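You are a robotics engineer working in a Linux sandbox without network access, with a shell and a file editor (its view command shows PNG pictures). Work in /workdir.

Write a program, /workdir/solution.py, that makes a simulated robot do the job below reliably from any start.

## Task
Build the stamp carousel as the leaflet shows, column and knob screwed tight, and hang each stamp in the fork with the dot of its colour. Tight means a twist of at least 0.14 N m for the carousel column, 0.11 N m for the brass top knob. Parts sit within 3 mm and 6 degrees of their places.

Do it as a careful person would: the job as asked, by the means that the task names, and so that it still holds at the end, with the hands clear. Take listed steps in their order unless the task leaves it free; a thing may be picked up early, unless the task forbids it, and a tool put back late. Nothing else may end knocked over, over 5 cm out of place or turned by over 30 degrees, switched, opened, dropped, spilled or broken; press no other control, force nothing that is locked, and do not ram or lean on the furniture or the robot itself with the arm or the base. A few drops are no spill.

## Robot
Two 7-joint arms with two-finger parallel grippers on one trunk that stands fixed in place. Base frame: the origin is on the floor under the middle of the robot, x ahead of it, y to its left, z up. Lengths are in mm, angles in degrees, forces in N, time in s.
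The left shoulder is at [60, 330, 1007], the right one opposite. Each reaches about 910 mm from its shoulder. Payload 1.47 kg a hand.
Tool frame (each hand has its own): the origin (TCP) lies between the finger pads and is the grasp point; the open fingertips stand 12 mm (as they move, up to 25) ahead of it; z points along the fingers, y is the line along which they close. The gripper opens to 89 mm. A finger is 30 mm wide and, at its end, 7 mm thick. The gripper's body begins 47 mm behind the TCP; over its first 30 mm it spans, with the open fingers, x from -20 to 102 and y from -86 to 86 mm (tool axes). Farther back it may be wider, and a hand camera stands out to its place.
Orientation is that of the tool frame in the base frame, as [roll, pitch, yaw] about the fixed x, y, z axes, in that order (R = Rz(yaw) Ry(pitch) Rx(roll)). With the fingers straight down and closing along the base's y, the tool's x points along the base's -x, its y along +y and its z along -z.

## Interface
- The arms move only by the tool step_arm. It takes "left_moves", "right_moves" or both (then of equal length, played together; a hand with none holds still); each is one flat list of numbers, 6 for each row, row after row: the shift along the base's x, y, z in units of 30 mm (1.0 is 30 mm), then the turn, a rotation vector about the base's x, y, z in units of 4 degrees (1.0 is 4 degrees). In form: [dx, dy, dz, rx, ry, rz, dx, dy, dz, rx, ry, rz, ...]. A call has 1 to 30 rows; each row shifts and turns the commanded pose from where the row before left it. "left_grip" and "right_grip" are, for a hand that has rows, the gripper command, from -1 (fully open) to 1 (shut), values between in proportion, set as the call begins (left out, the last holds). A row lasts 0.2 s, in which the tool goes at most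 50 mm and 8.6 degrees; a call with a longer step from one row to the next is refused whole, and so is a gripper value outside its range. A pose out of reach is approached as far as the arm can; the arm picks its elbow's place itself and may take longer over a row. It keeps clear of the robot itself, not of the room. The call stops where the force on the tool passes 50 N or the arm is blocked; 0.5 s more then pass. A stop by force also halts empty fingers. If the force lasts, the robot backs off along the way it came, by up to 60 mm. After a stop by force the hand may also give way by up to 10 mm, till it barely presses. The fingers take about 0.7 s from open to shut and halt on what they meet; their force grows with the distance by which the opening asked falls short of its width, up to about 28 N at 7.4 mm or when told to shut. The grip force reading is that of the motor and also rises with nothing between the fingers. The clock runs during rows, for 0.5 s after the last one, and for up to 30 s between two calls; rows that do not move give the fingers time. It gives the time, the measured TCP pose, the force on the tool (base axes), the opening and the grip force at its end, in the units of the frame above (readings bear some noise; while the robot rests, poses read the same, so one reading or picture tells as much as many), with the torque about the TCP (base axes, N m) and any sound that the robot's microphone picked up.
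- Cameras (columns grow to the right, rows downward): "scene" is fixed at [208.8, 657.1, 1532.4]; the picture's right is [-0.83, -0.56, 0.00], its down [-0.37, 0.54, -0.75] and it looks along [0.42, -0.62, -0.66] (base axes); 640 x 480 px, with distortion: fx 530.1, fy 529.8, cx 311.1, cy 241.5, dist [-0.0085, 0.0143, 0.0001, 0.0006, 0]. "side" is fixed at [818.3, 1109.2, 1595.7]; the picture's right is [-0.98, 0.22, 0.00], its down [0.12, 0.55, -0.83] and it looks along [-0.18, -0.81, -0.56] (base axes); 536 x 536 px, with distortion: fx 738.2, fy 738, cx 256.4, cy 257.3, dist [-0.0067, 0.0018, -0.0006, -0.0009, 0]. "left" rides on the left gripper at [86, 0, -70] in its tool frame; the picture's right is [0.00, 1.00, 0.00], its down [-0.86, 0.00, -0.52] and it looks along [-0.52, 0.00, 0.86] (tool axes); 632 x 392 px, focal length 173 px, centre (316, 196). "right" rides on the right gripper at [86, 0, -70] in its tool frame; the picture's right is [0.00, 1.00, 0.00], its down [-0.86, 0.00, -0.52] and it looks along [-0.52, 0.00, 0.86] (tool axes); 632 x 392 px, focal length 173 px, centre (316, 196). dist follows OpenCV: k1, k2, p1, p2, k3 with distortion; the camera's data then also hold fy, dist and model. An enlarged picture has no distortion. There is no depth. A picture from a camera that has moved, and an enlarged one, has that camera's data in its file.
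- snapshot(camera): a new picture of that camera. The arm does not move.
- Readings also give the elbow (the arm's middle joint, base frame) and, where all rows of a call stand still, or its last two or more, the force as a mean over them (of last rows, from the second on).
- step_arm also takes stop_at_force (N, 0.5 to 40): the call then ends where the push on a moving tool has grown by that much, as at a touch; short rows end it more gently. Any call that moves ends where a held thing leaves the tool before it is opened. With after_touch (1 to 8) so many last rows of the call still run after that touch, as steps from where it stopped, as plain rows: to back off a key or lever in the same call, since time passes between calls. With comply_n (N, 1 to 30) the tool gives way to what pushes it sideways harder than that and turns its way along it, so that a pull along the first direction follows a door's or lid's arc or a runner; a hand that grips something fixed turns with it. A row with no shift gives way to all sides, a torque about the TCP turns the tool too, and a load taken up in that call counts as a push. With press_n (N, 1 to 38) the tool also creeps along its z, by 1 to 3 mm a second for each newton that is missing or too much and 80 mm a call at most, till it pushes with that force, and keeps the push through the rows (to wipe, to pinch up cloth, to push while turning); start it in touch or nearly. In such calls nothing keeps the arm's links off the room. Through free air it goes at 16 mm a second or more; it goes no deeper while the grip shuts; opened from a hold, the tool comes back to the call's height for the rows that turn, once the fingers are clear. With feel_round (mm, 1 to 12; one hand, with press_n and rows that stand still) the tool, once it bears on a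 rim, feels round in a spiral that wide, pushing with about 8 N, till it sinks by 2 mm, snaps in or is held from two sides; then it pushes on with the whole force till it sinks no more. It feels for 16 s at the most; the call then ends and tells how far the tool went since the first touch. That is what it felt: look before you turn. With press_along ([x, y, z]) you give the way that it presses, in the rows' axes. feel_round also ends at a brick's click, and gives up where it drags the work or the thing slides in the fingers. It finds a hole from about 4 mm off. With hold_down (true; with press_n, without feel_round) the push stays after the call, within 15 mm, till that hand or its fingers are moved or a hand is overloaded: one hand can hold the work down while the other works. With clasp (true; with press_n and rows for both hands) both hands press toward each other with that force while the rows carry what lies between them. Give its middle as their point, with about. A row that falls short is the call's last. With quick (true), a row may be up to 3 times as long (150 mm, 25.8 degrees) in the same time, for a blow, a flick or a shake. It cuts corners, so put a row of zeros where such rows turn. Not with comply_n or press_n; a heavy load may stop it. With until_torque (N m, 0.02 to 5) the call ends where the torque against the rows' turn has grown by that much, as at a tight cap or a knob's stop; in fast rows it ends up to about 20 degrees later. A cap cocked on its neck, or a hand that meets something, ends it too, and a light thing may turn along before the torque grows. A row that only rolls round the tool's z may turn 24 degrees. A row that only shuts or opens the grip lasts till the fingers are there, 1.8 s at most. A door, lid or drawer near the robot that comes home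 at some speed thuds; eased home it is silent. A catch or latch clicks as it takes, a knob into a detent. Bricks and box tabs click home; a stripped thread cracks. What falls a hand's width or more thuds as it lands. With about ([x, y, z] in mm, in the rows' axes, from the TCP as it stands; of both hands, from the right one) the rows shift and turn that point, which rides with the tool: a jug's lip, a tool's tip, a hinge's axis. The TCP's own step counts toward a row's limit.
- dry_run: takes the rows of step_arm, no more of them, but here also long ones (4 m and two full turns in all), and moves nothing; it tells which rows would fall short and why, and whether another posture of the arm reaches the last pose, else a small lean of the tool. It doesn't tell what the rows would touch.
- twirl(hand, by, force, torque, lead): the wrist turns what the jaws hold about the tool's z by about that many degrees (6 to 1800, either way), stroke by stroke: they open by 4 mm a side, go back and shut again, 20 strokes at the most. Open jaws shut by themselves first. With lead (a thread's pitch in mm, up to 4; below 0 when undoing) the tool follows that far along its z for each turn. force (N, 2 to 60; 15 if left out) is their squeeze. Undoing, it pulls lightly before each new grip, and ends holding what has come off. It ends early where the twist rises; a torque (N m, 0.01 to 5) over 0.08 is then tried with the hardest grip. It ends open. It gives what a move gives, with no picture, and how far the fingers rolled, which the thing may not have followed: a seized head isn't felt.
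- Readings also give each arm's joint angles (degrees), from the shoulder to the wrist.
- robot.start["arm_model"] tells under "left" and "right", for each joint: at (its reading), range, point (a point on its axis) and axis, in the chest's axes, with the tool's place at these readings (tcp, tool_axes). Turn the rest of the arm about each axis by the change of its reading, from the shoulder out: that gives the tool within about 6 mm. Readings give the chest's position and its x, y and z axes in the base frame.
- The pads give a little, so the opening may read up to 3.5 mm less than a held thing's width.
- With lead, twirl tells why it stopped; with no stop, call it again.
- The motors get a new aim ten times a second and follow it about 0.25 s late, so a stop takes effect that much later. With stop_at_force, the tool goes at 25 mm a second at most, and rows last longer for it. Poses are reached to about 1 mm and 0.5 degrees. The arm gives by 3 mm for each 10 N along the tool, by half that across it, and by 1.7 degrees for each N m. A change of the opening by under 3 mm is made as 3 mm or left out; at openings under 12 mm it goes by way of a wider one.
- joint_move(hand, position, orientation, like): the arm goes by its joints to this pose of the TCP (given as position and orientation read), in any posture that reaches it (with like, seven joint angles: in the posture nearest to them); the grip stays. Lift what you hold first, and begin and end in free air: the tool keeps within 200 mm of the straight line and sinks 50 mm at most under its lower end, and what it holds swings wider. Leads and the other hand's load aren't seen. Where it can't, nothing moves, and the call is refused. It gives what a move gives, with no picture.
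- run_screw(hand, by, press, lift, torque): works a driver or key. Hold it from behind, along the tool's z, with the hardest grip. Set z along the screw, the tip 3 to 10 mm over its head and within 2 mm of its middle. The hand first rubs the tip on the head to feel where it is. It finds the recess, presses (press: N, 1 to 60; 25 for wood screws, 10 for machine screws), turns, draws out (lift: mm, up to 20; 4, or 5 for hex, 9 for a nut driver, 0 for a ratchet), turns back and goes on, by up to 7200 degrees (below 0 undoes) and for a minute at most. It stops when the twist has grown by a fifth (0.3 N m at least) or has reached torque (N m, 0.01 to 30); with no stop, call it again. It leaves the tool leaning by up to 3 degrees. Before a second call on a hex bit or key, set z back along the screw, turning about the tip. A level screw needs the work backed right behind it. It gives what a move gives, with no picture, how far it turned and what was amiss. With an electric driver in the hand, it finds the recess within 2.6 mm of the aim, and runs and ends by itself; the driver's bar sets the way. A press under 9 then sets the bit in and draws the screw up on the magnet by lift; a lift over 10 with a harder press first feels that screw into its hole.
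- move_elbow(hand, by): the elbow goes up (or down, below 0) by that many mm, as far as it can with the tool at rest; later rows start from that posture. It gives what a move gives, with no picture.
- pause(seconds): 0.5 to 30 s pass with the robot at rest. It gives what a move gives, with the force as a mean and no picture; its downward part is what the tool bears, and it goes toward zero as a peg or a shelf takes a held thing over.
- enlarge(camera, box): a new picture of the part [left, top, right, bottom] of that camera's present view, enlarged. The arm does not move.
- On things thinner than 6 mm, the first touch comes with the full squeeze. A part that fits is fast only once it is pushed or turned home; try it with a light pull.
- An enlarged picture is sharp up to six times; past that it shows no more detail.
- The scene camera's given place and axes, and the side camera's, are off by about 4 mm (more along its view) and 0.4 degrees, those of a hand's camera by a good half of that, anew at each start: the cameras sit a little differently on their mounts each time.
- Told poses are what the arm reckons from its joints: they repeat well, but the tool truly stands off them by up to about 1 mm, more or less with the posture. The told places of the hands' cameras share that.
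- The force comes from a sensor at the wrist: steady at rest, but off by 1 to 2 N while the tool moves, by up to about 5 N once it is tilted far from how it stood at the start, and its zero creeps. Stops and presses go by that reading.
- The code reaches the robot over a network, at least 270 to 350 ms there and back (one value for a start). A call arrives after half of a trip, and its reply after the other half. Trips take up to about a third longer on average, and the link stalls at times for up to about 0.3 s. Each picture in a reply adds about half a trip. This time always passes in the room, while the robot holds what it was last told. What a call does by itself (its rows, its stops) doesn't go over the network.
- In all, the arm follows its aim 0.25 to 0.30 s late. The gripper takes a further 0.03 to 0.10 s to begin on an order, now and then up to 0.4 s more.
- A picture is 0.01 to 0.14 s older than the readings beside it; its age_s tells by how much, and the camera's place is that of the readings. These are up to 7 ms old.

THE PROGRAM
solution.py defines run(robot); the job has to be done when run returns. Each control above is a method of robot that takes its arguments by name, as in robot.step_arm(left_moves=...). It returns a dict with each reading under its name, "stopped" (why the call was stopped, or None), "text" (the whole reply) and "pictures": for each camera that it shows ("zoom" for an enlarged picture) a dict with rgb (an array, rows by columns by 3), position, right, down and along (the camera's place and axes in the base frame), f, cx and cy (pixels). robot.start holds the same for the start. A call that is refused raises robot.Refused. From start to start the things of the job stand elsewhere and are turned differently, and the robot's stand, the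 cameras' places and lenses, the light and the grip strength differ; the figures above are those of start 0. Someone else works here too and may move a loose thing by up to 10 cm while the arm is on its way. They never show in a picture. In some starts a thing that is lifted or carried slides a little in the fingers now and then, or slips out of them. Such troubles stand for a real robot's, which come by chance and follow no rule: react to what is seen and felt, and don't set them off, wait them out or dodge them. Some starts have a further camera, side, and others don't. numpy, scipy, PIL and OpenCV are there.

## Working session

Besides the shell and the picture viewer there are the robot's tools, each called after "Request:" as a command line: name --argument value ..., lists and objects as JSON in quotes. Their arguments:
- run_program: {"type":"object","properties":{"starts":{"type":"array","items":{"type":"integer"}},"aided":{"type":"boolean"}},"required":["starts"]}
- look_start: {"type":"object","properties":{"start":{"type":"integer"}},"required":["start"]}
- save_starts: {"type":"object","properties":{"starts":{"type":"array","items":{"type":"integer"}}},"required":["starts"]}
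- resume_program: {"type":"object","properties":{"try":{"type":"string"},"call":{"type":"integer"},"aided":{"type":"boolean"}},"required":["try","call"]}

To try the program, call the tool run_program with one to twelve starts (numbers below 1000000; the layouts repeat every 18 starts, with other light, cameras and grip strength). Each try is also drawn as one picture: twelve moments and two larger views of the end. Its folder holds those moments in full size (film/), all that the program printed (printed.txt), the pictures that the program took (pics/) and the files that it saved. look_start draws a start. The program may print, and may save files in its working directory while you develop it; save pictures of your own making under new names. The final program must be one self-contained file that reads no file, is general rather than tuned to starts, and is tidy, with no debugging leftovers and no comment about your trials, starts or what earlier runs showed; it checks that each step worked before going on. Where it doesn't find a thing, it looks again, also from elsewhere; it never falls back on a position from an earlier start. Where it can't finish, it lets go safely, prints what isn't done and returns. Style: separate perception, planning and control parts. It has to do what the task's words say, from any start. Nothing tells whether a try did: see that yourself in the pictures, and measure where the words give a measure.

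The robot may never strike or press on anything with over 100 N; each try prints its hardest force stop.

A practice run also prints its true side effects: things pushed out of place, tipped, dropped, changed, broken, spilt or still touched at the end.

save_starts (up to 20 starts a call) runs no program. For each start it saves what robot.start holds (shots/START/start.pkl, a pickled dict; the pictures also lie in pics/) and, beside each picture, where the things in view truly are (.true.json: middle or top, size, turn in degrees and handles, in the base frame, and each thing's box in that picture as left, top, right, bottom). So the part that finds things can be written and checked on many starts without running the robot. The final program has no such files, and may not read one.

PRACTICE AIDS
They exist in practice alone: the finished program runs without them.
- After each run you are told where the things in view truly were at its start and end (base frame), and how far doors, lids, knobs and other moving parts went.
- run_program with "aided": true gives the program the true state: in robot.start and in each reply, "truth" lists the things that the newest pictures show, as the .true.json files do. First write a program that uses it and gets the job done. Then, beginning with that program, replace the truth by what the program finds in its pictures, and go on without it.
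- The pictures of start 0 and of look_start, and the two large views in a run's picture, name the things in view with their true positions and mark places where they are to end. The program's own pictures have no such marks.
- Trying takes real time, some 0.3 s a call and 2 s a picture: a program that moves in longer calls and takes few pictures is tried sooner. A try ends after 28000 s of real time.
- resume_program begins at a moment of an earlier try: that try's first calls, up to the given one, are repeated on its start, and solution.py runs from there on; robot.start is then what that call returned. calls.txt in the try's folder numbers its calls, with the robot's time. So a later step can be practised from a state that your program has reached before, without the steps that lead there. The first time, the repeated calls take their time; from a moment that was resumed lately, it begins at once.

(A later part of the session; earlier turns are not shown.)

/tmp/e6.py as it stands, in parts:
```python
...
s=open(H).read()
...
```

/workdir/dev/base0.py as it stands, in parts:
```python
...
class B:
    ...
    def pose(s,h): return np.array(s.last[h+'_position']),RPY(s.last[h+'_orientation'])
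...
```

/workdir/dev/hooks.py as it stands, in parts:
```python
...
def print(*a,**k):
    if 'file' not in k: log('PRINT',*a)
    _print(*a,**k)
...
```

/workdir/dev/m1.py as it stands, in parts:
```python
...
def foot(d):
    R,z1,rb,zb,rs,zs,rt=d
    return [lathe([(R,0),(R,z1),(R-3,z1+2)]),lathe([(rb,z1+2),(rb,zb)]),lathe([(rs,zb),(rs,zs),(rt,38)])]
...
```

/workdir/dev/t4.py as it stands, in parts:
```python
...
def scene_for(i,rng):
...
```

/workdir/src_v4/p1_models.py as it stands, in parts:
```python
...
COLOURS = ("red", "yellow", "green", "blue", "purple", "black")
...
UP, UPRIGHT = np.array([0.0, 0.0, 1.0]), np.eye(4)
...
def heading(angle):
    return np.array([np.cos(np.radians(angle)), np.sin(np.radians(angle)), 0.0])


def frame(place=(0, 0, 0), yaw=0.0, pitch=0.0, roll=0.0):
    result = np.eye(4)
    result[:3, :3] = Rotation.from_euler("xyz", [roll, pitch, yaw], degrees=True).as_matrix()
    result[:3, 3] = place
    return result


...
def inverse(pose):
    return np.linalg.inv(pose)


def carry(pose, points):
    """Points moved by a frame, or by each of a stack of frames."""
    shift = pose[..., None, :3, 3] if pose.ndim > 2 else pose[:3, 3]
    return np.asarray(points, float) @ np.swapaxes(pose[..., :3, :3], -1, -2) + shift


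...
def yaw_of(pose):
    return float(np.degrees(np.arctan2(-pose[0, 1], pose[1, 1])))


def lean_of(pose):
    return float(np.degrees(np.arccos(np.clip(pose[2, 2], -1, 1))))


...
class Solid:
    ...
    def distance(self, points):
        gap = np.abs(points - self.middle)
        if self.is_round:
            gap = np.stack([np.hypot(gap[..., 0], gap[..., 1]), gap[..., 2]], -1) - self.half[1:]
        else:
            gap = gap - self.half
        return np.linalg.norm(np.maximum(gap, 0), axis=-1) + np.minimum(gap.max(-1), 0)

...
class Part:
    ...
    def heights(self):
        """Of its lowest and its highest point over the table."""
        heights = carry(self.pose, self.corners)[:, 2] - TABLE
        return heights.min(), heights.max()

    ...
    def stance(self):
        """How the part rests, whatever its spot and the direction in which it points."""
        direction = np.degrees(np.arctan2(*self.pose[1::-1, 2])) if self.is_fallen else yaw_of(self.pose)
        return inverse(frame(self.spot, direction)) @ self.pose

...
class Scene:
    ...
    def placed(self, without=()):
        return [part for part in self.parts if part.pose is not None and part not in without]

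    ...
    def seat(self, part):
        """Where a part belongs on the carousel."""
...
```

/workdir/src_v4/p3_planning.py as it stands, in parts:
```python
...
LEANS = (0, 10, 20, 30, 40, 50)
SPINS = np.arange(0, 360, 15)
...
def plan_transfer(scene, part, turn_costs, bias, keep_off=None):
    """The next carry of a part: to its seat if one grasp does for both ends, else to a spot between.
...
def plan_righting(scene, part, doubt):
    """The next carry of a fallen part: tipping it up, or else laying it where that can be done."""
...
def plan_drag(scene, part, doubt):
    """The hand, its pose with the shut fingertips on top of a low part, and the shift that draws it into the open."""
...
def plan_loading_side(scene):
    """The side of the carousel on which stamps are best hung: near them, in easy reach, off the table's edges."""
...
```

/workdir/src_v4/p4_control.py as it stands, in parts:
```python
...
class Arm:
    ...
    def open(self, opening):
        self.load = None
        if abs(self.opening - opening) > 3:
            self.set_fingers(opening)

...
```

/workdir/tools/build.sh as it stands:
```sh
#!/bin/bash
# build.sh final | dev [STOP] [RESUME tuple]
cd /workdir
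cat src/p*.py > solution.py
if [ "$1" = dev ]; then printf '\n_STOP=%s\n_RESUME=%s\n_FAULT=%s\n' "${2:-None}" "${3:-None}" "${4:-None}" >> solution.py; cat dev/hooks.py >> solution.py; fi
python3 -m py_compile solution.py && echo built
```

```bash
cd /workdir; sed -n 331,640p src/p5*; cat dev/hooks.py
```

```text
    def doubt(self, shape=None):
        """Random costs, so that a plan that has failed is not made again."""
        return self.chance.uniform(0, 3 * self.failures, shape)

    def plan_carry(self, part, turn_costs, keep_off):
        if part.is_fallen:
            return plan_righting(self.scene, part, self.doubt)
        if part.heights[0] > 3:
            keep_off = self.scene.foot
        bias = self.doubt((len(SHOULDERS), len(LEANS), len(SPINS)))
        bias += np.array([self.arms[hand] is not self.arm for hand in SHOULDERS])[:, None, None]
        return plan_transfer(self.scene, part, turn_costs, bias, keep_off)

    def fetch(self, part, turn_costs=None, keep_off=None):
        """Get the part into a hand that can mount it, by way of the table if need be; returns the pose
        that it is to have. With keep_off, it is only put down again, away from that thing."""
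        scene, checked, measured_by = self.scene, set(), None
        for _ in range(9):
            for lost in (scene.foot, part):
                if lost.pose is None or lost.is_lost:
                    self.find(lost)
            if part in scene.stamps and not keep_off:
                self.read_label(part)
            try:
                plan = self.plan_carry(part, turn_costs, keep_off)
            except Crowded:
                if not self.drag(part) and (keep_off or not self.make_room(part)):
                    raise
                continue
            if plan.is_final and measured_by != plan.hand:
                turn, measured_by = inverse(scene.seat(part)) @ plan.target, self.use(plan.hand).hand
                self.measure_carousel(holding_pose(part, plan.target, plan.grasp))
                plan.target = scene.seat(part) @ turn
            if self.pick(part, plan, checked):
                if plan.is_final:
                    return plan.target
                self.set_down(plan.target)
                if keep_off and np.linalg.norm(part.spot - keep_off.spot) > 120 + part.radius:
                    return None
        raise Trouble("the %s could not be taken" % part.name)

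    def drag(self, part):
        """Press lightly on a low part and draw it into the open. Returns whether that could be tried."""
        plan = part.heights[1] < 45 and plan_drag(self.scene, part, self.doubt)
        if plan:
            arm, q, shift = self.use(plan[0]), *plan[1:]
            arm.open(0)
            self.travel(raised(q, 25))
            if arm.feel(raised(q, -12), 2.5, 1.5):
                pressed = raised(arm.q, -0.8)
                arm.play([pressed])
                arm.feel(shifted(pressed, shift), 10.0, 4.0)
                part.pose = frame(shift) @ part.pose
            part.is_lost = True
            arm.rise(40)
        return bool(plan)

    def make_room(self, part):
        """Move away the nearest loose thing that may be in the hand's way. Returns whether there was one."""
        scene = self.scene
        near = [other for other in scene.placed(without=[part, scene.leaflet, scene.foot])
                if not other.mounted and np.linalg.norm(other.spot - part.spot) < 110 + other.radius]
        if near:
            self.fetch(min(near, key=lambda other: np.linalg.norm(other.spot - part.spot)), keep_off=part)
        return bool(near)

    def retake(self, part):
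        """Take a part that sits askew or too high on the carousel, and lift it a little."""
        hand, grasp = plan_retake(self.scene, part, self.doubt)
        arm = self.use(hand)
        arm.open(opening_for(part))
        self.travel(within_reach(hand, [raised(holding_pose(part, part.pose, grasp), hover_for(part))])[0])
        self.grip(part, grasp)
        arm.feel(raised(arm.q, 5), 6.0, 2.5)
        self.measure_load()

    # ---- the leaflet's steps ----

    def poke(self, aim, start, depth):
        """From a height over the aim, lower the held part to a lesser one. Returns where the hand got."""
        arm = self.arm
        above = np.r_[arm.q[:2], aim[2] + start, arm.q[3:]]
        arm.play(np.concatenate([arm.line(above, 4.0)[1:], [raised(aim, start)]]))
        arm.feel(raised(aim, depth), 3.0, 1.0 if start - depth < 10 else 1.4)
        return arm.tool[:3, 3]

    def thread_on(self, part, seat, rest):
        """Put the held part on its peg, where it comes to rest so high over its seat. Where it catches
        on a rim, it is lifted and tried at the likeliest other spot."""
        arm, rims = self.arm, RIMS[part.name]
        top, last = rims[0][0], rims[-1][0]
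        self.travel(within_reach(arm.hand, [raised(holding_pose(part, seat, arm.load[1]), top + 24)])[0])
        self.measure_load()
        goal, free_force = holding_pose(part, seat, arm.load[1]), arm.reading("force")
        # A touch well off the middle tells how high the peg's top really is.
        beside = shifted(goal, (rims[0][1] + 2.5) * heading(goal[3] + 90))
        felt = self.poke(beside, top + 10, top - 6)[2] - top
        if abs(felt - goal[2]) > 4.5:
            raise Trouble("the %s's peg was not felt where it should be" % part.name)
        goal[2], search = felt, PegSearch([gap for _, gap in rims])
        for _ in range(20):
            offset = self.poke(shifted(goal, search.best_offset()), top + 2.5, last - 3.5) - goal[:3]
            if offset[2] < last - 1.5:
                arm.sink(goal[2] + rest, free_force)
                if arm.q[2] - goal[2] < rest + min(5.0, (last - rest) / 2):
                    return
            if offset[2] > top + 1:
                goal[2] += offset[2] - top
            search.note_catch(offset, int(np.argmin([abs(offset[2] - height) for height, _ in rims])))
        raise Trouble("the %s would not go on" % part.name)

    def mount(self, part, rest, turn_costs=0 * SPINS):
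        """Put a part on the carousel and let go; the peg's place as it was felt is taken over."""
        scene = self.scene
        was_let_go_over_seat = part.is_lost and part.pose is not None and np.linalg.norm(part.spot - scene.foot.spot) < 15
        height = self.feel_top(part) if was_let_go_over_seat else None
        if height is None:
            seat = self.fetch(part, turn_costs)
        else:
            seat = scene.seat(part) @ frame(yaw=yaw_of(part.pose))
            part.pose, part.is_lost = frame(height * UP) @ seat, False
            self.retake(part)
        self.thread_on(part, seat, rest)
        held = self.arm.tool @ self.arm.load[1]
        self.note(scene.foot, frame(on_table(held[:3, 3])), [])
        part.pose, part.mounted = scene.seat(part) @ frame(rest * UP, yaw_of(held)), True
        self.arm.open(opening_for(part))

    def fasten(self, part):
        """Put on the column or the knob, screw it tight, and see that it has gone right down."""
        scene = self.scene
        lead, rest, tight = THREADS[part.name]
        if not part.mounted:
            self.mount(part, rest)
        hand, q = plan_upright(scene, part, self.arm.hand if self.arm else None)
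        arm = self.use(hand)
        arm.open(opening_for(part))
        if np.linalg.norm(arm.q[:3] - q[:3]) > 12:
            self.travel(raised(q, hover_for(part)))
        arm.move(np.r_[q[:3], arm.q[3], 0])
        for _ in range(int(rest / lead / 2) + 3):
            if arm.twirl(by=720, force=25, torque=tight + 0.06, lead=lead)["stopped"]:
                break
        part.pose = scene.seat(part)
        twist = self.tighten(part, tight + 0.06)
        arm.open(opening_for(part))
        arm.rise(hover_for(part) - 10)
        if twist < tight + 0.015:
            raise Trouble("the %s took a twist of only %.2f N m" % (part.name, twist))
        height = self.feel_top(part)
        if height is None or height > 2.7:
            raise Trouble("the %s is not felt to be right down" % part.name)

    def tighten(self, part, aim):
        """Turn on with the hardest grip until the wrist feels the twist aimed at. Returns the most felt."""
        arm = self.arm
        arm.open(part.width + 10)
        q = plan_upright(self.scene, part, arm.hand)[1] + (0, 0, 0, 20, 0)
        arm.follow(np.array([arm.q, q]))
        slack, most = arm.twist(), 0.0
        arm.set_fingers(0)
        if abs(arm.opening - part.width) > 3.5:
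            part.mounted, part.is_lost = False, True
            return 0.0
        for _ in range(16):
            arm.play([arm.q - (0, 0, 0, 2.5, 0)])
            most = max(most, abs(arm.twist() - slack))
            if most >= aim:
                break
        return most

    def put_wheel(self):
        """Move away what the wheel would overhang or crowd, and put it on the column."""
        scene = self.scene
        scene.loading_side = plan_loading_side(scene)
        for part in [scene.knob, *scene.stamps]:
            if part.pose is not None and np.linalg.norm(part.spot - scene.foot.spot) < 132:
                self.fetch(part, keep_off=scene.foot)
        if not scene.wheel.mounted:
            self.mount(scene.wheel, 0.0, np.abs((SPINS - scene.loading_side + 30) % 60 - 30) / 6)
        self.arm.rise(hover_for(scene.wheel) - 10)

    def over_seat(self, stamp, height, outward):
        """The hand's pose with the held stamp so high over its seat, and so far out along its fork."""
        seat = self.scene.seat(stamp)
        return shifted(holding_pose(stamp, seat, self.arm.load[1]), height * UP - outward * seat[:3, 1])

    def slide_in(self, stamp):
        """Carry the stamp to the mouth of its fork, and along the fork to near its end."""
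        self.fetch(stamp, np.where(SPINS == 0, 0, np.inf))
        arm = self.arm
        self.travel(self.over_seat(stamp, ENTRY_LIFT, ENTRY_RING - FORK_RING))
        self.measure_load()
        arm.move(self.over_seat(stamp, ENTRY_LIFT, ENTRY_RING - FORK_RING))
        if arm.feel(self.over_seat(stamp, ENTRY_LIFT, FORK_SPARE), 2.5, 2.5):
            raise Trouble("the %s met something on its way into the fork" % stamp.name)

    def turn_wheel(self, stamp):
        """With the stamp as a crank, turn the wheel so that the next empty fork faces the loading side."""
        arm, scene, start = self.arm, self.scene, self.arm.q
        turn = plan_wheel_turn(scene, arm.hand, start, stamp)
        if turn:
            arm.play(swung(scene, start, turn)[1:], stop_at_force=4.0)
            self.note(scene.wheel, scene.wheel.pose @ frame(yaw=arm.q[3] - start[3]), [])

    def put_home(self, stamp):
        """Feel for the end of the fork, lower the stamp until the wheel bears its head, and let go."""
        arm, outward = self.arm, -FORK_SPARE
        arm.follow(np.array([arm.q, unwound(arm.hand, self.over_seat(stamp, 6, FORK_SPARE))]), 4.0)
        if arm.feel(self.over_seat(stamp, 6, outward), 1.7, 0.6):
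            outward = (self.over_seat(stamp, 6, 0) - arm.q)[:3] @ self.scene.seat(stamp)[:3, 1] + FORK_PLAY
            arm.play([self.over_seat(stamp, 6, outward)])
        if not arm.feel(self.over_seat(stamp, -6, outward), 2.0):
            raise Trouble("the wheel was not felt under the %s's head" % stamp.name)
        self.release()
        stamp.mounted = True

    def hang(self, stamp):
        """Hang a stamp in its fork, or put it right there."""
        if stamp.mounted or stamp.is_lost:
            self.review(stamp)
        if stamp not in self.unhung:
            return
        if stamp.mounted:
            self.retake(stamp)
        else:
            self.slide_in(stamp)
            self.turn_wheel(stamp)
        self.put_home(stamp)
        self.review(stamp)
        if stamp in self.unhung:
            raise Trouble("the %s does not hang right" % stamp.name)

    # ---- the whole ----

    def leave_wheel(self):
        """Draw a held stamp out of its fork, or from under the wheel."""
        arm = self.arm
        offset = (arm.tool @ arm.load[1])[:3, 3] - self.scene.wheel.place
        radius = np.hypot(*offset[:2])
        if radius < ENTRY_RING - 3 and offset[2] < 0:
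            arm.feel(raised(arm.q, np.clip(PLATE - STAMP_HANG + ENTRY_LIFT - offset[2], 0.1, 12)), 4.0, 3.0)
            arm.feel(shifted(arm.q, offset * (1, 1, 0) * (ENTRY_RING / radius - 1)), 4.0, 3.0)

    def recover(self):
        """After a trouble: get the hand into free air, and put back on the table whatever it holds."""
        arm = self.arm
        if arm.load and arm.load[0] in self.scene.stamps and self.scene.wheel.mounted:
            self.leave_wheel()
        if arm.q[2] < 1100:
            arm.feel(within_reach(arm.hand, [raised(arm.q, 45)])[0], 6.0, 4.0)
        if self.use(arm.hand).load:
            self.set_down(plan_rest(self.scene, arm.hand, arm.q, arm.load))

    def attempt(self, step, tries=5):
        """Do a step, trying again after troubles. Returns whether it was done."""
        for self.failures in range(tries):
            try:
                if self.is_troubled and self.arm:
                    self.recover()
                self.is_troubled = False
                step()
                return True
            except Trouble as trouble:
                self.is_troubled = True
                print("Trouble:", trouble)
        return False

    def build(self):
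        """Follow the leaflet. Returns what is left undone."""
        scene = self.scene
        steps = [("find the foot", self.get_ready), ("find the parts", self.take_stock),
                 ("screw the column on", partial(self.fasten, scene.column)), ("put the wheel on", self.put_wheel),
                 ("screw the knob on", partial(self.fasten, scene.knob))]
        while steps and self.attempt(steps[0][1], tries=7):
            steps.pop(0)
        rounds = dict.fromkeys(scene.stamps, 0)
        while not steps and any(rounds[stamp] < 4 for stamp in self.unhung):
            stamp = min(self.unhung, key=lambda stamp: (rounds[stamp], scene.off_loading_side(stamp)))
            rounds[stamp] += 1
            self.attempt(partial(self.hang, stamp), tries=3)
        return [name for name, _ in steps] + ["hang the " + stamp.name for stamp in self.unhung]

    def let_go(self):
        """The last resort: lower the load where it is until something bears it, and open the fingers."""
        arm = self.arm
        arm.feel(np.r_[arm.q[:2], TABLE + FINGERTIP, arm.q[3:]], 3.0, 3.0)
        self.release()

    def leave(self):
        """Put down what is held and take the hands away."""
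        if not self.attempt(self.park) and self.arm.load:
            self.is_troubled = False
            self.attempt(self.let_go, tries=1)
            self.attempt(self.park)


def run(robot):
    job = Job(robot)
    undone = job.build()
    job.leave()
    print("Not done: " + ", ".join(undone) if undone else "The carousel is built.")


# ======== DEV HOOKS ========
import pickle, time, os, traceback
np.set_printoptions(precision=2,suppress=True,linewidth=220)
_LOG=open('log.txt','w'); _S=dict(job=None,truth={},n=0,fit=0,t=0,depth=0)
def log(*a):
    print('%4d %6.1f'%(_S['n'],_S['t']),' '*_S['depth'],*a,file=_LOG); _LOG.flush()
_TN={'leaflet':'stamp carousel leaflet','foot':'iron carousel foot','wheel':'carousel wheel','column':'carousel column','knob':'brass top knob'}
def _err(part,pose):
    t=_S['truth'].get(_TN.get(part.name,part.name.replace('stamp','office stamp')))
    if not t or pose is None: return ''
    c=carry(pose,(0,0,part.height/2)); m=60 if part.name=='wheel' else 360
    y=((yaw_of(pose)-t['yaw']-(30 if m==60 else 0)+m/2)%m-m/2) if len(part.yaws)>1 else 0
    return 'ERR %s yaw %.1f tilt %s'%(c-t['centre'],y,t['tilt'])
def _short(a):
    if isinstance(a,Part): return a.name
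    if isinstance(a,Transfer): return 'T(%s to %s lean %d %s)'%(a.hand,wrap(tool_pose(a.target@inverse(a.grasp))*[0,0,0,1,1])[3:].round(),lean_of(a.target),a.target[:3,3].round())+str(a.is_final)
    if isinstance(a,np.ndarray): return str(a[:3,3].round(1))+' %.1f/%.1f'%(yaw_of(a),lean_of(a)) if a.shape==(4,4) else (str(a.round(1)) if a.size<7 else '')
    if isinstance(a,(list,dict,set,Picture)): return ''
    if isinstance(a,tuple): return '('+','.join(_short(x) for x in a)+')'
    if isinstance(a,float): return '%.2f'%a
    return str(a)
def _trace(cls,name,post=None):
    f=getattr(cls,name)
    def g(self,*a,**k):
        log('>',name,*map(_short,a)); _S['depth']+=1
        try: r=f(self,*a,**k)
        finally: _S['depth']-=1
        x=post(self,a,r) if post else ''
        if r is not None and not isinstance(r,(Picture,list)) or x: log('<',name,_short(r),x)
        return r
    setattr(cls,name,g)
for _n in 'drag turn_wheel put_home look_at_side get_ready take_stock survey find look_round read_label pick grip set_down fetch thread_on mount fasten tighten put_wheel hang slide_in retake release feel_top recover make_room leave_wheel let_go park'.split()+list(globals().get('_MORE',[])):
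    if hasattr(Job,_n): _trace(Job,_n)
_trace(Job,'calibrate',lambda s,a,r:'cam %s %s foot %s'%(s.arm.camera.error[:3,3],Rotation.from_matrix(s.arm.camera.error[:3,:3]).as_rotvec(degrees=True),_err(s.scene.foot,s.scene.foot.pose)))
_trace(Job,'review',lambda s,a,r:str([p.name[:3] for p in s.unhung if p.mounted or p.is_lost])+' '+_err(s.scene.wheel,s.scene.wheel.pose))
_trace(Job,'poke',lambda s,a,r:'')
_trace(Job,'measure_carousel')
_ml=Job.measure_load
def _measure_load(s,*a,**k):
    part,g0=s.arm.load; r=_ml(s,*a,**k); g1=s.arm.load[1]; G=(0,0,part.grip_height)
    log('load',part.name,'d',carry(g1,G)-carry(g0,G),'rot',Rotation.from_matrix(g1[:3,:3]@g0[:3,:3].T).as_rotvec(degrees=True),'end',g1[:3,3]-g0[:3,3],'w',s.arm.opening,_err(part,s.arm.tool@g1)); return r
Job.measure_load=_measure_load
_fu=find_resting
def find_resting(scene,part,pictures,area,stance):
    s,p=_fu(scene,part,pictures,area,stance); log('seen',part.name,'%.2f'%s,_short(p) if p is not None else '',_err(part,p)); return s,p
_fn=find_near
def find_near(scene,part,pictures,pose,*a):
    s,p=_fn(scene,part,pictures,pose,*a); log('near',part.name,'%.2f'%s,'d',p[:3,3]-pose[:3,3],_err(part,p)); return s,p
_ff=find_in_fingers
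def find_in_fingers(scene,picture):
    s,g=_ff(scene,picture); log('infingers %.2f'%s,'before',_err(picture.load[0],picture.tool@picture.load[1])); return s,g
_fh=find_hanging
def find_hanging(scene,stamp,picture):
    p=_fh(scene,stamp,picture); log('hanging',stamp.name,'sharp %.1f'%Look(scene,stamp,[picture]).square_up(stamp.pose,90,4.0)[0],'lab %.2f'%label_evidence(scene,stamp,[picture],p),'misturn %.1f'%wrap(yaw_of(p)-yaw_of(scene.seat(stamp))),_err(stamp,p)); return p
_pl=plan_low_route
def plan_low_route(scene,hand,start,goal,opening,load):
    t=time.process_time(); r=_pl(scene,hand,start,goal,opening,load); b=carry(tool_frame(r)@load[1],load[0].corners)[...,2].min(1)-TABLE
    log('route %.1fs'%(time.process_time()-t),' '.join('(%d,%d,%d)'%(*r[k,:2],b[k]) for k in np.linspace(0,len(r)-1,8).astype(int))); return r
_mt=Job.gone_things
def _moved(s,but):
    r=_mt(s,but)
    if r: log('MOVED?',[p.name for p in r])
    return r
Job.gone_things=_moved
_call=Arm.call
def _c(s,control,**k):
    r=_call(s,control,**k); _S['n']+=1; _S['t']=r.get('time',_S['t'])
    for t in r.get('truth') or []: _S['truth'][t['name']]=t
    if control not in('enlarge','snapshot'):
        o={a:b for a,b in k.items() if 'moves' not in a and a!='hand'}; n=len(k.get(s.hand+'_moves',[]))//6
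        log('.',s.hand[0],control[:5],n,o or '',np.r_[s.tool[:3,3],wrap(tool_pose(s.tool)[3:])].round(1),'F',s.reading('force'),'tw %.3f'%s.twist(),'w',s.opening,'el',s.reading('elbow')[2],'J',s.reading('joint angles')[[0,2,4,5,6]].round(),
            *[(a,r[a]) for a in r if a in('fingers rolled',) or 'sound' in a or 'heard' in a],'STOP '+r['stopped'].replace('the force on the tool changed by as much as was asked','touch')[:110].split('; the commanded')[0] if r.get('stopped') else '')
    return r
Arm.call=_c
_pi=Picture.__init__
def _pinit(s,camera,data,*a,**k):
    _pi(s,camera,data,*a,**k); s.rgb=data['rgb']; s.n=_S['n']; s.raw=data
Picture.__init__=_pinit
_fit=Look.fit
def _f(s,pose,*a,**k):
    r=_fit(s,pose,*a,**k); os.makedirs('fit',exist_ok=True); _S['fit']+=1
    if len(s.pictures)<3:
      for pic,cover in s:
        im=(255*(pic.rgb[:,:,::-1]/255.)**(1/1.4)).astype(np.uint8).copy()
        for P,c in((pose,(0,0,255)),(r,(0,255,0))):
            pts=carry(P,outline(pic,s.part.marks,P,2.0)[0])
            if len(pts):
              for p in pic.project(pts[pic.shows(cover,pts)]): cv2.circle(im,(int(p[0]*16),int(p[1]*16)),12,c,-1,cv2.LINE_AA,4)
        cv2.imwrite('fit/%04d_%s.jpg'%(pic.n,s.part.name.split()[0]),im)
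    return r
Look.fit=_f
def _dump(job,name):
    st=dict(scene=job.scene,cams={h:a.camera for h,a in job.arms.items()},loads={h:a.load for h,a in job.arms.items()},hand=job.arm and job.arm.hand)
    def plain(o):
        if isinstance(o,Part): return o.name
    d=dict(poses={p.name:(p.pose,p.mounted,p.label,p.is_lost) for p in job.scene.parts},scene={k:v for k,v in job.scene.__dict__.items() if k in('forks','table_span','is_surveyed','dot_misfits','loading_side')},
           cams={h:a.camera.__dict__ for h,a in job.arms.items()},loads={h:a.load and (a.load[0].name,a.load[1]) for h,a in job.arms.items()},hand=st['hand'],truth=_S['truth'])
    os.makedirs('st',exist_ok=True); pickle.dump(d,open('st/%s.pkl'%name,'wb'))
def _restore(job,f):
    d=pickle.load(open(f,'rb')); by={p.name:p for p in job.scene.parts}
    for n,(a,b,c,e) in d['poses'].items(): by[n].pose,by[n].mounted,by[n].label,by[n].is_lost=a,b,c,e
    job.uncalibrated=[]; job.unhung=[p for p in job.scene.stamps if not p.mounted]
    job.scene.__dict__.update(d['scene'])
    for h,a in job.arms.items():
        a.camera.__dict__.update(d['cams'][h]); a.load=d['loads'][h] and (by[d['loads'][h][0]],d['loads'][h][1]); a.grip_width=a.opening
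    job.arm=d['hand'] and job.arms[d['hand']]
_ap=Arm.picture
def _pic(s,*a,**k):
    r=_ap(s,*a,**k); _dump(_S['job'],'p%04d'%_S['n']); pickle.dump(dict(data=dict(r.raw,rgb=cv2.imencode('.png',r.rgb)[1]),opening=r.opening,hand=s.hand),open('st/i%04d.pkl'%_S['n'],'wb')); return r
Arm.picture=_pic
_att=Job.attempt
def _attempt(s,step,*a,**k):
    _S['step']=_S.get('step',-1)+1
    if _RESUME and _S['step']<_RESUME[1]: return True
    if _STOP is not None and _S['step']>=_STOP: return False
    _dump(s,'step%02d'%_S['step']); log('=== STEP',_S['step'],'call',_S['n'])
    return _att(s,step,*a,**k)
Job.attempt=_attempt
_print=print
def print(*a,**k):
    if 'file' not in k: log('PRINT',*a)
    _print(*a,**k)
_ji=Job.__init__
def _jinit(s,robot):
    _ji(s,robot); _S['job']=s
    if _RESUME: _restore(s,'/workdir/runs/%s/st/step%02d.pkl'%_RESUME[:2]); _S['n']=_RESUME[2]; s.scene.loading_side=s.scene.loading_side or (plan_loading_side(s.scene) if s.scene.wheel.mounted else None); log('loading',s.scene.loading_side)
Job.__init__=_jinit
_run=run
def run(robot):
    for t in robot.start.get('truth') or []: _S['truth'][t['name']]=t
    t0=time.process_time()
    try: _run(robot)
    except Exception:
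        log(traceback.format_exc()); _print(traceback.format_exc()[-400:])
    if robot.start.get('truth'):
        for c in ('scene','left','right'):
            for t in robot.snapshot(camera=c).get('truth') or []: _S['truth'][t['name']]=t
        T=_S['truth']; C=lambda n:np.array(T[n]['centre']); F=C(_TN['foot']); o=[]
        for n,z in (('column',893.5),('wheel',940.5),('knob',965.5)):
            d=C(_TN[n])-F
            if np.hypot(*d[:2])>1.6 or abs(C(_TN[n])[2]-z)>1.6 or T[_TN[n]]['tilt']>2: o.append('%s %s'%(n,d))
        for c in COLOURS:
            t=T[c+' office stamp']; d=C(c+' office stamp')-F; a=np.degrees(np.arctan2(d[1],d[0])); e=(np.hypot(*d[:2])-56.6,t['centre'][2]-916,float(wrap(t['yaw']-a-90)),t['tilt'])
            log('FINAL',c,np.array(e))
            if abs(e[0])>2 or abs(e[1])>1.1 or abs(e[2])>4 or e[3]>2: o.append('%s %s'%(c,np.array(e).round(1)))
        _print('CHECK',*(o or ['ok']))
    _print('end t=%.0f calls=%d cpu=%.0f'%(_S['t'],_S['n'],time.process_time()-t0))

# ---- fault injection: open the fingers once, where the load first is so near the foot's axis ----
if _FAULT:
    _play=Arm.play
    def _p(s,poses,*a,**k):
        F=_S.setdefault('faults',None)
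        if F is None:
            rng=np.random.default_rng(int(abs(s.robot.start['left_position'][0]*10+s.robot.start['right_position'][1]*1000)))
            F=_S['faults']={n:float(rng.uniform(*v)) for n,v in _FAULT[int(rng.integers(len(_FAULT)))].items()}; _print('FAULTS',{n:round(v) for n,v in F.items()})
        n=s.load and s.load[0].name.split()[0]
        if n in F and len(poses)>1 and lean_of(s.tool@s.load[1])<30:
            d=np.linalg.norm((tool_frame(poses)@s.load[1])[:,:2,3]-_S['job'].scene.foot.place[:2],axis=1); hit=np.flatnonzero(d<F[n])
            if len(hit) and d[0]>F[n]-3:
                del F[n]; _play(s,poses[:hit[0]+1],*a,**k); log('INJECT',n,'r %.0f'%d[hit[0]],'h %.0f'%((s.tool@s.load[1])[2,3]-TABLE))
                s.set_fingers(s.opening+14); s.call('pause',seconds=1.0); s.set_fingers(0); s.check_load()
        return _play(s,poses,*a,**k)
    Arm.play=_p
```

```bash
cd /workdir; cat dev/t19.py; echo ------; cat dev/t25.py; echo -----; cat dev/rp.py; cat tools/lg.sh; cat tools/ed.py
```

```text
__name__='x'; exec(open('dev/t4.py').read())
N=[0,0,0,0]
for i in map(int,sys.argv[1:]):
    rng=np.random.default_rng(i); S=scene_for(i,rng); out=[]
    for p in [S.column,S.column,S.knob,S.knob,S.stamps[0],S.stamps[1],S.stamps[2]]:
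        keep=p.pose; 
        while 1:
            st=p.falls[rng.integers(len(p.falls))]; lo,hi=S.table_span; pl=keep[:3,3]+np.r_[rng.normal(0,40,2),0]; yaw=rng.uniform(-180,180); p.pose=frame(pl,yaw)@st
            pts=carry(p.pose,p.skin)
            if min(s.distance(carry(inverse(o.pose),pts)).min() for o in S.placed([p]) for s in o.bulk)>1: break
        seq='%d %s %s'%(i,p.name,pl[:2].round()); t0=time.time()
        for k in range(4):
            seq+=' [%d %d]'%(np.degrees(np.arctan2(p.pose[1,2],p.pose[0,2])),round(lean_of(p.pose)))
            try: T=plan_righting(S,p,lambda:0)
            except Trouble:
                seq+=' TROUBLE '+str(sorted([(round(np.linalg.norm((o.place-pl)[:2])),o.name[:6]) for o in S.placed([p])])[:1])
                D={}
                for c,h,q in lying_grasps(S,p): D.setdefault(h[0]+str(round(float(wrap(q[3])))),set()).add(int(q[4]))
                seq+=str({a:(min(v),max(v)) for a,v in list(D.items())[:3]})+str(S.leaflet.place[:2].round())
                k=3; break
            p.pose=T.target
            if lean_of(p.pose)<5: break
            p.pose=frame(carry(p.pose,p.balance*UP)*(1,1,0)+TABLE*UP,np.degrees(np.arctan2(p.pose[1,2],p.pose[0,2])))@p.stance()
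        N[k]+=1
        if k>=2: print(seq,'%.1fs'%(time.time()-t0))
        p.pose=keep
print(N)
------
__name__='x'
exec(open('dev/t4.py').read())
ims=[]
for i in map(int,sys.argv[1:]):
    rng=np.random.default_rng(i); S=scene_for(i,rng); t0=time.time(); out='%d:'%i; Q={h:np.array(PARKED[h],float) for h in PARKED}; cur=[None]; worst=[99]; slow=[0]
    im=np.full((400,640,3),255,np.uint8); PX=lambda p:(int(320-p[1]*0.7),int(400-(p[0]-330)*0.7))
    col=dict(red=(0,0,255),yellow=(0,200,220),green=(0,160,0),blue=(255,0,0),purple=(200,0,160),black=(0,0,0),brass=(0,120,180),steel=(150,150,150),any=(190,190,190))
    for p in S.parts[1:]: cv2.circle(im,PX(p.place),int(p.radius*.7),col[p.paint],1)
    cv2.line(im,PX(carry(S.leaflet.pose,(0,-210,0))),PX(carry(S.leaflet.pose,(0,210,0))),(0,0,0),2); cv2.rectangle(im,PX(S.table_span[0]),PX(S.table_span[1]),(220,220,220))
    def go(h,q,o,load=None):
        global out
        if cur[0] not in(None,h): c=cur[0]; cur[0]=None; go(c,np.array(PARKED[c],float),45)
        cur[0]=h; t=time.time(); r=(plan_low_route if load else plan_route)(S,h,Q[h],q,o,load); Q[h]=r[-1]; worst[0]=min(worst[0],clearance(S,h,r,o,load).min())
        if load:
            slow[0]=max(slow[0],time.time()-t); c=carry(tool_frame(r)@load[1],load[0].corners); b=c[...,2].min(1)-800; L=measure(r,1,np.inf)
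            out+='(%d|%d)'%(L[-1],(np.diff(L)*(b[1:]>45)).sum())
            for k in range(len(r)): cv2.circle(im,PX(c[k].mean(0)),int(1+b[k]/35),col[load[0].paint],-1 if b[k]<45 else 1)
    def do(p,tc,aside=False):
        global out
        out+=' '+p.name[:3]
        for _ in range(4):
            bias=np.zeros((2,len(LEANS),24))+np.array([h!=cur[0] for h in SHOULDERS])[:,None,None]
            pl=plan_transfer(S,p,tc,bias,aside and S.foot); g=pl.grasp; h=pl.hand; out+='%s%s%d'%('' if pl.is_final else '*',h[0].upper(),round(tool_pose(inverse(g))[4]))
            q=holding_pose(p,p.pose,g); go(h,raised(q,hover_for(p)),opening_for(p)); Q[h]=raised(unwound(h,q),16); p.pose=None; q=holding_pose(p,pl.target,g)
            go(h,shifted(q,entry_shift(S,pl.target)) if pl.is_final and p in S.stamps else within_reach(h,[raised(q,(57 if p is S.wheel else 38) if pl.is_final else 16)])[0],p.width,(p,g))
            tg=pl.target
            if pl.is_final and p in S.stamps:
                t=plan_wheel_turn(S,h,raised(q,10),p); out+='t%d'%t; q=swung(S,q,t)[-1]; S.wheel.pose=S.wheel.pose@frame(yaw=t); tg=S.seat(p)
                for o in S.stamps:
                    if o.mounted: o.pose=S.seat(o)
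            p.pose=tg; p.mounted=pl.is_final; Q[h]=within_reach(h,[raised(unwound(h,q),hover_for(p)-10)])[0]
            if pl.is_final and p in S.stamps:
                cam=Camera(); v=View(cam,tool_frame(Q[h]),89); sides=[slant(yaw_of(p.pose)-90,48)]
                qv=plan_viewpoint(S,h,v,p,(0,0,0,bearing(h,p.place),20),190,(0,15,30,45),sides=sides); v=View(cam,tool_frame(qv),89); d=v.eye[:3,3]-p.place-10*UP
                out+='v%d/%d'%(np.degrees(np.arccos(unit(d)@sides[0])),100*v.shows(v.cover(S,p),carry(p.pose,p.landmarks)).mean()); go(h,qv,89)
            if pl.is_final or aside: return
    try:
        z=np.zeros(24); do(S.column,z); plan_upright(S,S.column,cur[0])
        S.loading_side=plan_loading_side(S); out+=' [%d]'%wrap(S.loading_side)
        for p in [S.knob,*S.stamps]:
            if np.linalg.norm(p.place-S.foot.place)<132: do(p,None,True)
        do(S.wheel,np.abs((SPINS-S.loading_side+30)%60-30)/6); do(S.knob,z); plan_upright(S,S.knob,cur[0])
        for _ in range(6): do(min([p for p in S.stamps if not p.mounted],key=S.off_loading_side),np.where(SPINS==0,0,np.inf))
    except Trouble as t:
        import traceback; out+=' TROUBLE '+str(t)+str([f.lineno for f in traceback.extract_tb(t.__traceback__)])
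    print(out,'gap %.0f %.0fs max %.1f'%(worst[0],time.time()-t0,slow[0]),flush=True); cv2.putText(im,str(i),(5,20),0,.7,(0,0,0)); cv2.imwrite('view/r%d.png'%i,im)
-----
exec(open('/workdir/dev/off.py').read())
def state(run,n):
    d=pickle.load(open('runs/%s/st/p%04d.pkl'%(run,n),'rb')); S=Scene(); by={p.name:p for p in S.parts}
    for k,(a,b,c,e) in d['poses'].items():
        if k in by: by[k].pose,by[k].mounted,by[k].label,by[k].is_lost=a,b,c,e
    S.__dict__.update(d['scene']); cams={}
    for h in d['cams']: cams[h]=Camera(); cams[h].__dict__.update(d['cams'][h])
    loads={h:l and (by[l[0]],l[1]) for h,l in d['loads'].items()}
    return S,cams,loads,d['truth'],by
def pic(run,n,cams,loads=None):
    e=pickle.load(open('runs/%s/st/i%04d.pkl'%(run,n),'rb')); data=dict(e['data']); data['rgb']=cv2.imdecode(data['rgb'],1)
    p=Picture(cams[e['hand']],data,e['opening'],loads and loads[e['hand']]); p.rgb=data['rgb']; p.hand=e['hand']; p.n=n; return p
def pics(run): return sorted(int(f[-8:-4]) for f in glob.glob('runs/%s/st/i*.pkl'%run))
def save(name,ims,cols=2,scale=1.0):
    h=max(i.shape[0] for i in ims); w=max(i.shape[1] for i in ims); rows=-(-len(ims)//cols); out=np.zeros((rows*h,cols*w,3),np.uint8)
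    for k,i in enumerate(ims):
        if i.ndim==2: i=np.dstack([(np.clip(i,0,1)*255).astype(np.uint8)]*3)
        out[k//cols*h:k//cols*h+i.shape[0],k%cols*w:k%cols*w+i.shape[1]]=i
    cv2.imwrite('view/%s.png'%name,cv2.resize(out,None,fx=scale,fy=scale,interpolation=cv2.INTER_AREA))
def terr(part,pose,T):
    t=T.get(tname(part)); return carry(pose,(0,0,part.height/2))-t['centre']
#!/bin/bash
# lg.sh run from to : compact log between calls
awk -v a=$2 -v b=$3 '$1>=a && $1<=b' runs/$1/log.txt | sed -E 's/^ *([0-9]+) +[0-9.]+ +/\1 /; s/ el [0-9.]+ J \[[^]]*\]//; s/ +/ /g; s/STOP stopped in row ([0-9]+) \([a-z]+ hand\):/STOP \1/; s/\{.stop_at_force.: ([0-9.]+)\}/f\1/; s/step_ //' | cut -c1-${4:-170}
def edit(f,pairs):
    s=open(f).read()
    for a,b in pairs:
        assert s.count(a)==1,(f,s.count(a),a[:70])
        s=s.replace(a,b)
    open(f,'w').write(s)
def between(f,a,b,new):
    s=open(f).read(); i=s.index(a); j=s.index(b,i) if b else len(s)
    open(f,'w').write(s[:i]+new+s[j:])
P1,P2,P3,P4,P5=['/workdir/src/'+n+'.py' for n in('p1_models','p2_perception','p3_planning','p4_control','p5_job')]
```

```bash
cd /workdir; cat > dev/t27.py <<'E'
# parts lying near the built carousel: can they be righted / dragged?
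__name__='x'; exec(open('dev/t4.py').read())
doubt=lambda shape=None: np.zeros(shape) if shape else 0.0
for i in map(int,sys.argv[1:]):
    rng=np.random.default_rng(i); S=scene_for(i,rng); out=[]
    S.loading_side=plan_loading_side(S)
    for p in (S.column,S.wheel,S.knob): p.pose=S.seat(p); p.mounted=True
    S.forks={c:60.0*k for k,c in enumerate(COLOURS)}; S.wheel.pose=S.wheel.pose@frame(yaw=S.loading_side)
    for p in S.stamps[3:]: p.pose=S.seat(p); p.mounted=True
    for trial in range(3):
        p=S.stamps[0]; keep=p.pose
        while 1:
            st=[UPRIGHT,*p.falls][rng.integers(3)]; pl=S.foot.spot+rng.uniform(75,150)*heading(S.loading_side+rng.uniform(-70,70)); p.pose=frame(pl,rng.uniform(-180,180))@st
            pts=carry(p.pose,p.skin)
            if min(s.distance(carry(inverse(o.pose),pts)).min() for o in S.placed([p]) for s in o.bulk)>1: break
        seq='%d'%i; t0=time.time()
        for k in range(6):
            d=p.spot-S.foot.spot; seq+=' [r%d lean%d]'%(np.linalg.norm(d),round(lean_of(p.pose)))
            try:
                if p.is_fallen: T=plan_righting(S,p,doubt)
                else: T=plan_transfer(S,p,np.where(SPINS==0,0,np.inf),np.zeros((2,len(LEANS),24)))
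            except Crowded:
                D=p.heights[1]<45 and plan_drag(S,p,doubt)
                if not D: seq+=' STUCK'; break
                seq+=' drag %s tilt %d'%(D[0],D[1][4]); p.pose=frame(D[2])@p.pose; continue
            if T.is_final: seq+=' final'; break
            p.pose=T.target
            if lean_of(p.pose)<5: p.pose=frame(p.spot,yaw_of(p.pose)); continue
            p.pose=frame(p.spot,np.degrees(np.arctan2(p.pose[1,2],p.pose[0,2])))@p.stance()
        print(seq,'%.1fs'%(time.time()-t0),flush=True); p.pose=keep
E
(timeout 550 python3 dev/t27.py 0 1 2 3 4 5 6 7 8 > /tmp/a.txt 2>&1 &) ; timeout 550 python3 dev/t27.py 9 10 11 12 13 14 15 16 17 > /tmp/b.txt 2>&1; sleep 20; cat /tmp/a.txt /tmp/b.txt | cut -c1-200
```

```text
0 [r88 lean99] drag right tilt -30 [r160 lean99] [r231 lean99] [r287 lean0] final 0.9s
0 [r97 lean99] [r303 lean99] [r323 lean0] final 34.0s
0 [r125 lean0] final 0.1s
1 [r116 lean0] final 0.2s
1 [r115 lean88] [r261 lean88] [r158 lean0] final 1.3s
1 [r109 lean0] final 0.2s
2 [r120 lean88] [r264 lean0] final 2.2s
2 [r106 lean88] drag right tilt 20 [r153 lean88] drag right tilt 20 [r114 lean88] [r295 lean88] [r301 lean0] final 0.9s
2 [r104 lean99] drag left tilt -20 [r183 lean99] [r158 lean0] final 0.8s
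3 [r118 lean99] [r335 lean99] [r267 lean0] final 0.8s
3 [r104 lean88] [r246 lean88] [r256 lean0] final 0.7s
3 [r148 lean99] [r160 lean0] final 0.4s
9 [r128 lean99] [r334 lean99] [r290 lean0] final 0.8s
9 [r143 lean99] [r153 lean0] final 0.3s
9 [r79 lean99] drag right tilt 0 [r156 lean99] [r217 lean0] final 1.2s
10 [r113 lean88] [r230 lean88] [r203 lean0] final 1.2s
10 [r138 lean0] final 0.1s
10 [r100 lean0] final 0.1s
11 [r146 lean88] [r157 lean0] final 0.4s
11 [r113 lean0] final 0.1s
11 [r134 lean99] [r264 lean99] [r195 lean0] final 0.8s
12 [r88 lean0] [r175 lean0] final 2.0s
12 [r83 lean99] drag right tilt 30 [r138 lean99] [r238 lean0] final 1.2s
12 [r144 lean0] final 0.1s
13 [r96 lean88] drag right tilt 40 [r142 lean88] [r193 lean0] final 0.6s
13 [r136 lean88] [r267 lean88] [r207 lean0] final 0.8s
13 [r133 lean0] final 0.1s
14 [r139 lean99] [r266 lean99] [r226 lean0] final 0.7s
14 [r128 lean0] final 0.1s
14 [r130 lean99] [r286 lean99] [r247 lean0] final 1.0s
15 [r117 lean0] final 0.2s
15 [r100 lean0] final 0.2s
15 [r138 lean0] final 0.1s
16 [r101 lean0] final 0.1s
16 [r97 lean0] final 0.7s
16 [r85 lean99] [r314 lean99] [r314 lean0] final 1.4s
17 [r91 lean99] drag left tilt 0 [r169 lean99] [r293 lean99] [r293 lean0] final 0.9s
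17 [r137 lean0] final 0.1s
17 [r109 lean88] drag left tilt -10 [r156 lean88] [r178 lean0] final 0.6s
```

```bash
cd /workdir; sleep 30; cat /tmp/a.txt | tail -16 | cut -c1-200; ps aux | grep t27 | head -3
```

```text
3 [r148 lean99] [r160 lean0] final 0.4s
4 [r120 lean0] final 0.2s
4 [r140 lean88] [r329 lean88] [r379 lean0] final 0.6s
4 [r110 lean0] final 0.2s
5 [r103 lean99] [r161 lean0] final 0.5s
5 [r78 lean0] STUCK 8.5s
5 [r138 lean0] final 0.1s
6 [r84 lean99] drag left tilt -20 [r150 lean99] [r185 lean0] final 1.0s
6 [r78 lean99] drag left tilt 0 [r157 lean99] [r185 lean0] final 0.9s
6 [r107 lean99] [r178 lean0] final 0.4s
7 [r91 lean99] [r226 lean99] [r296 lean0] final 1.2s
7 [r136 lean99] [r226 lean99] [r175 lean0] final 1.0s
7 [r97 lean0] final 2.1s
8 [r134 lean0] final 0.1s
8 [r102 lean88] drag left tilt 0 [r172 lean88] [r158 lean0] final 0.8s
8 [r136 lean88] [r159 lean0] final 0.4s
agent     7745  0.0  0.0   4320  2684 ?        S    06:13   0:00 grep t27
```

```bash
cd /workdir; tools/build.sh dev
```

```text
built
```

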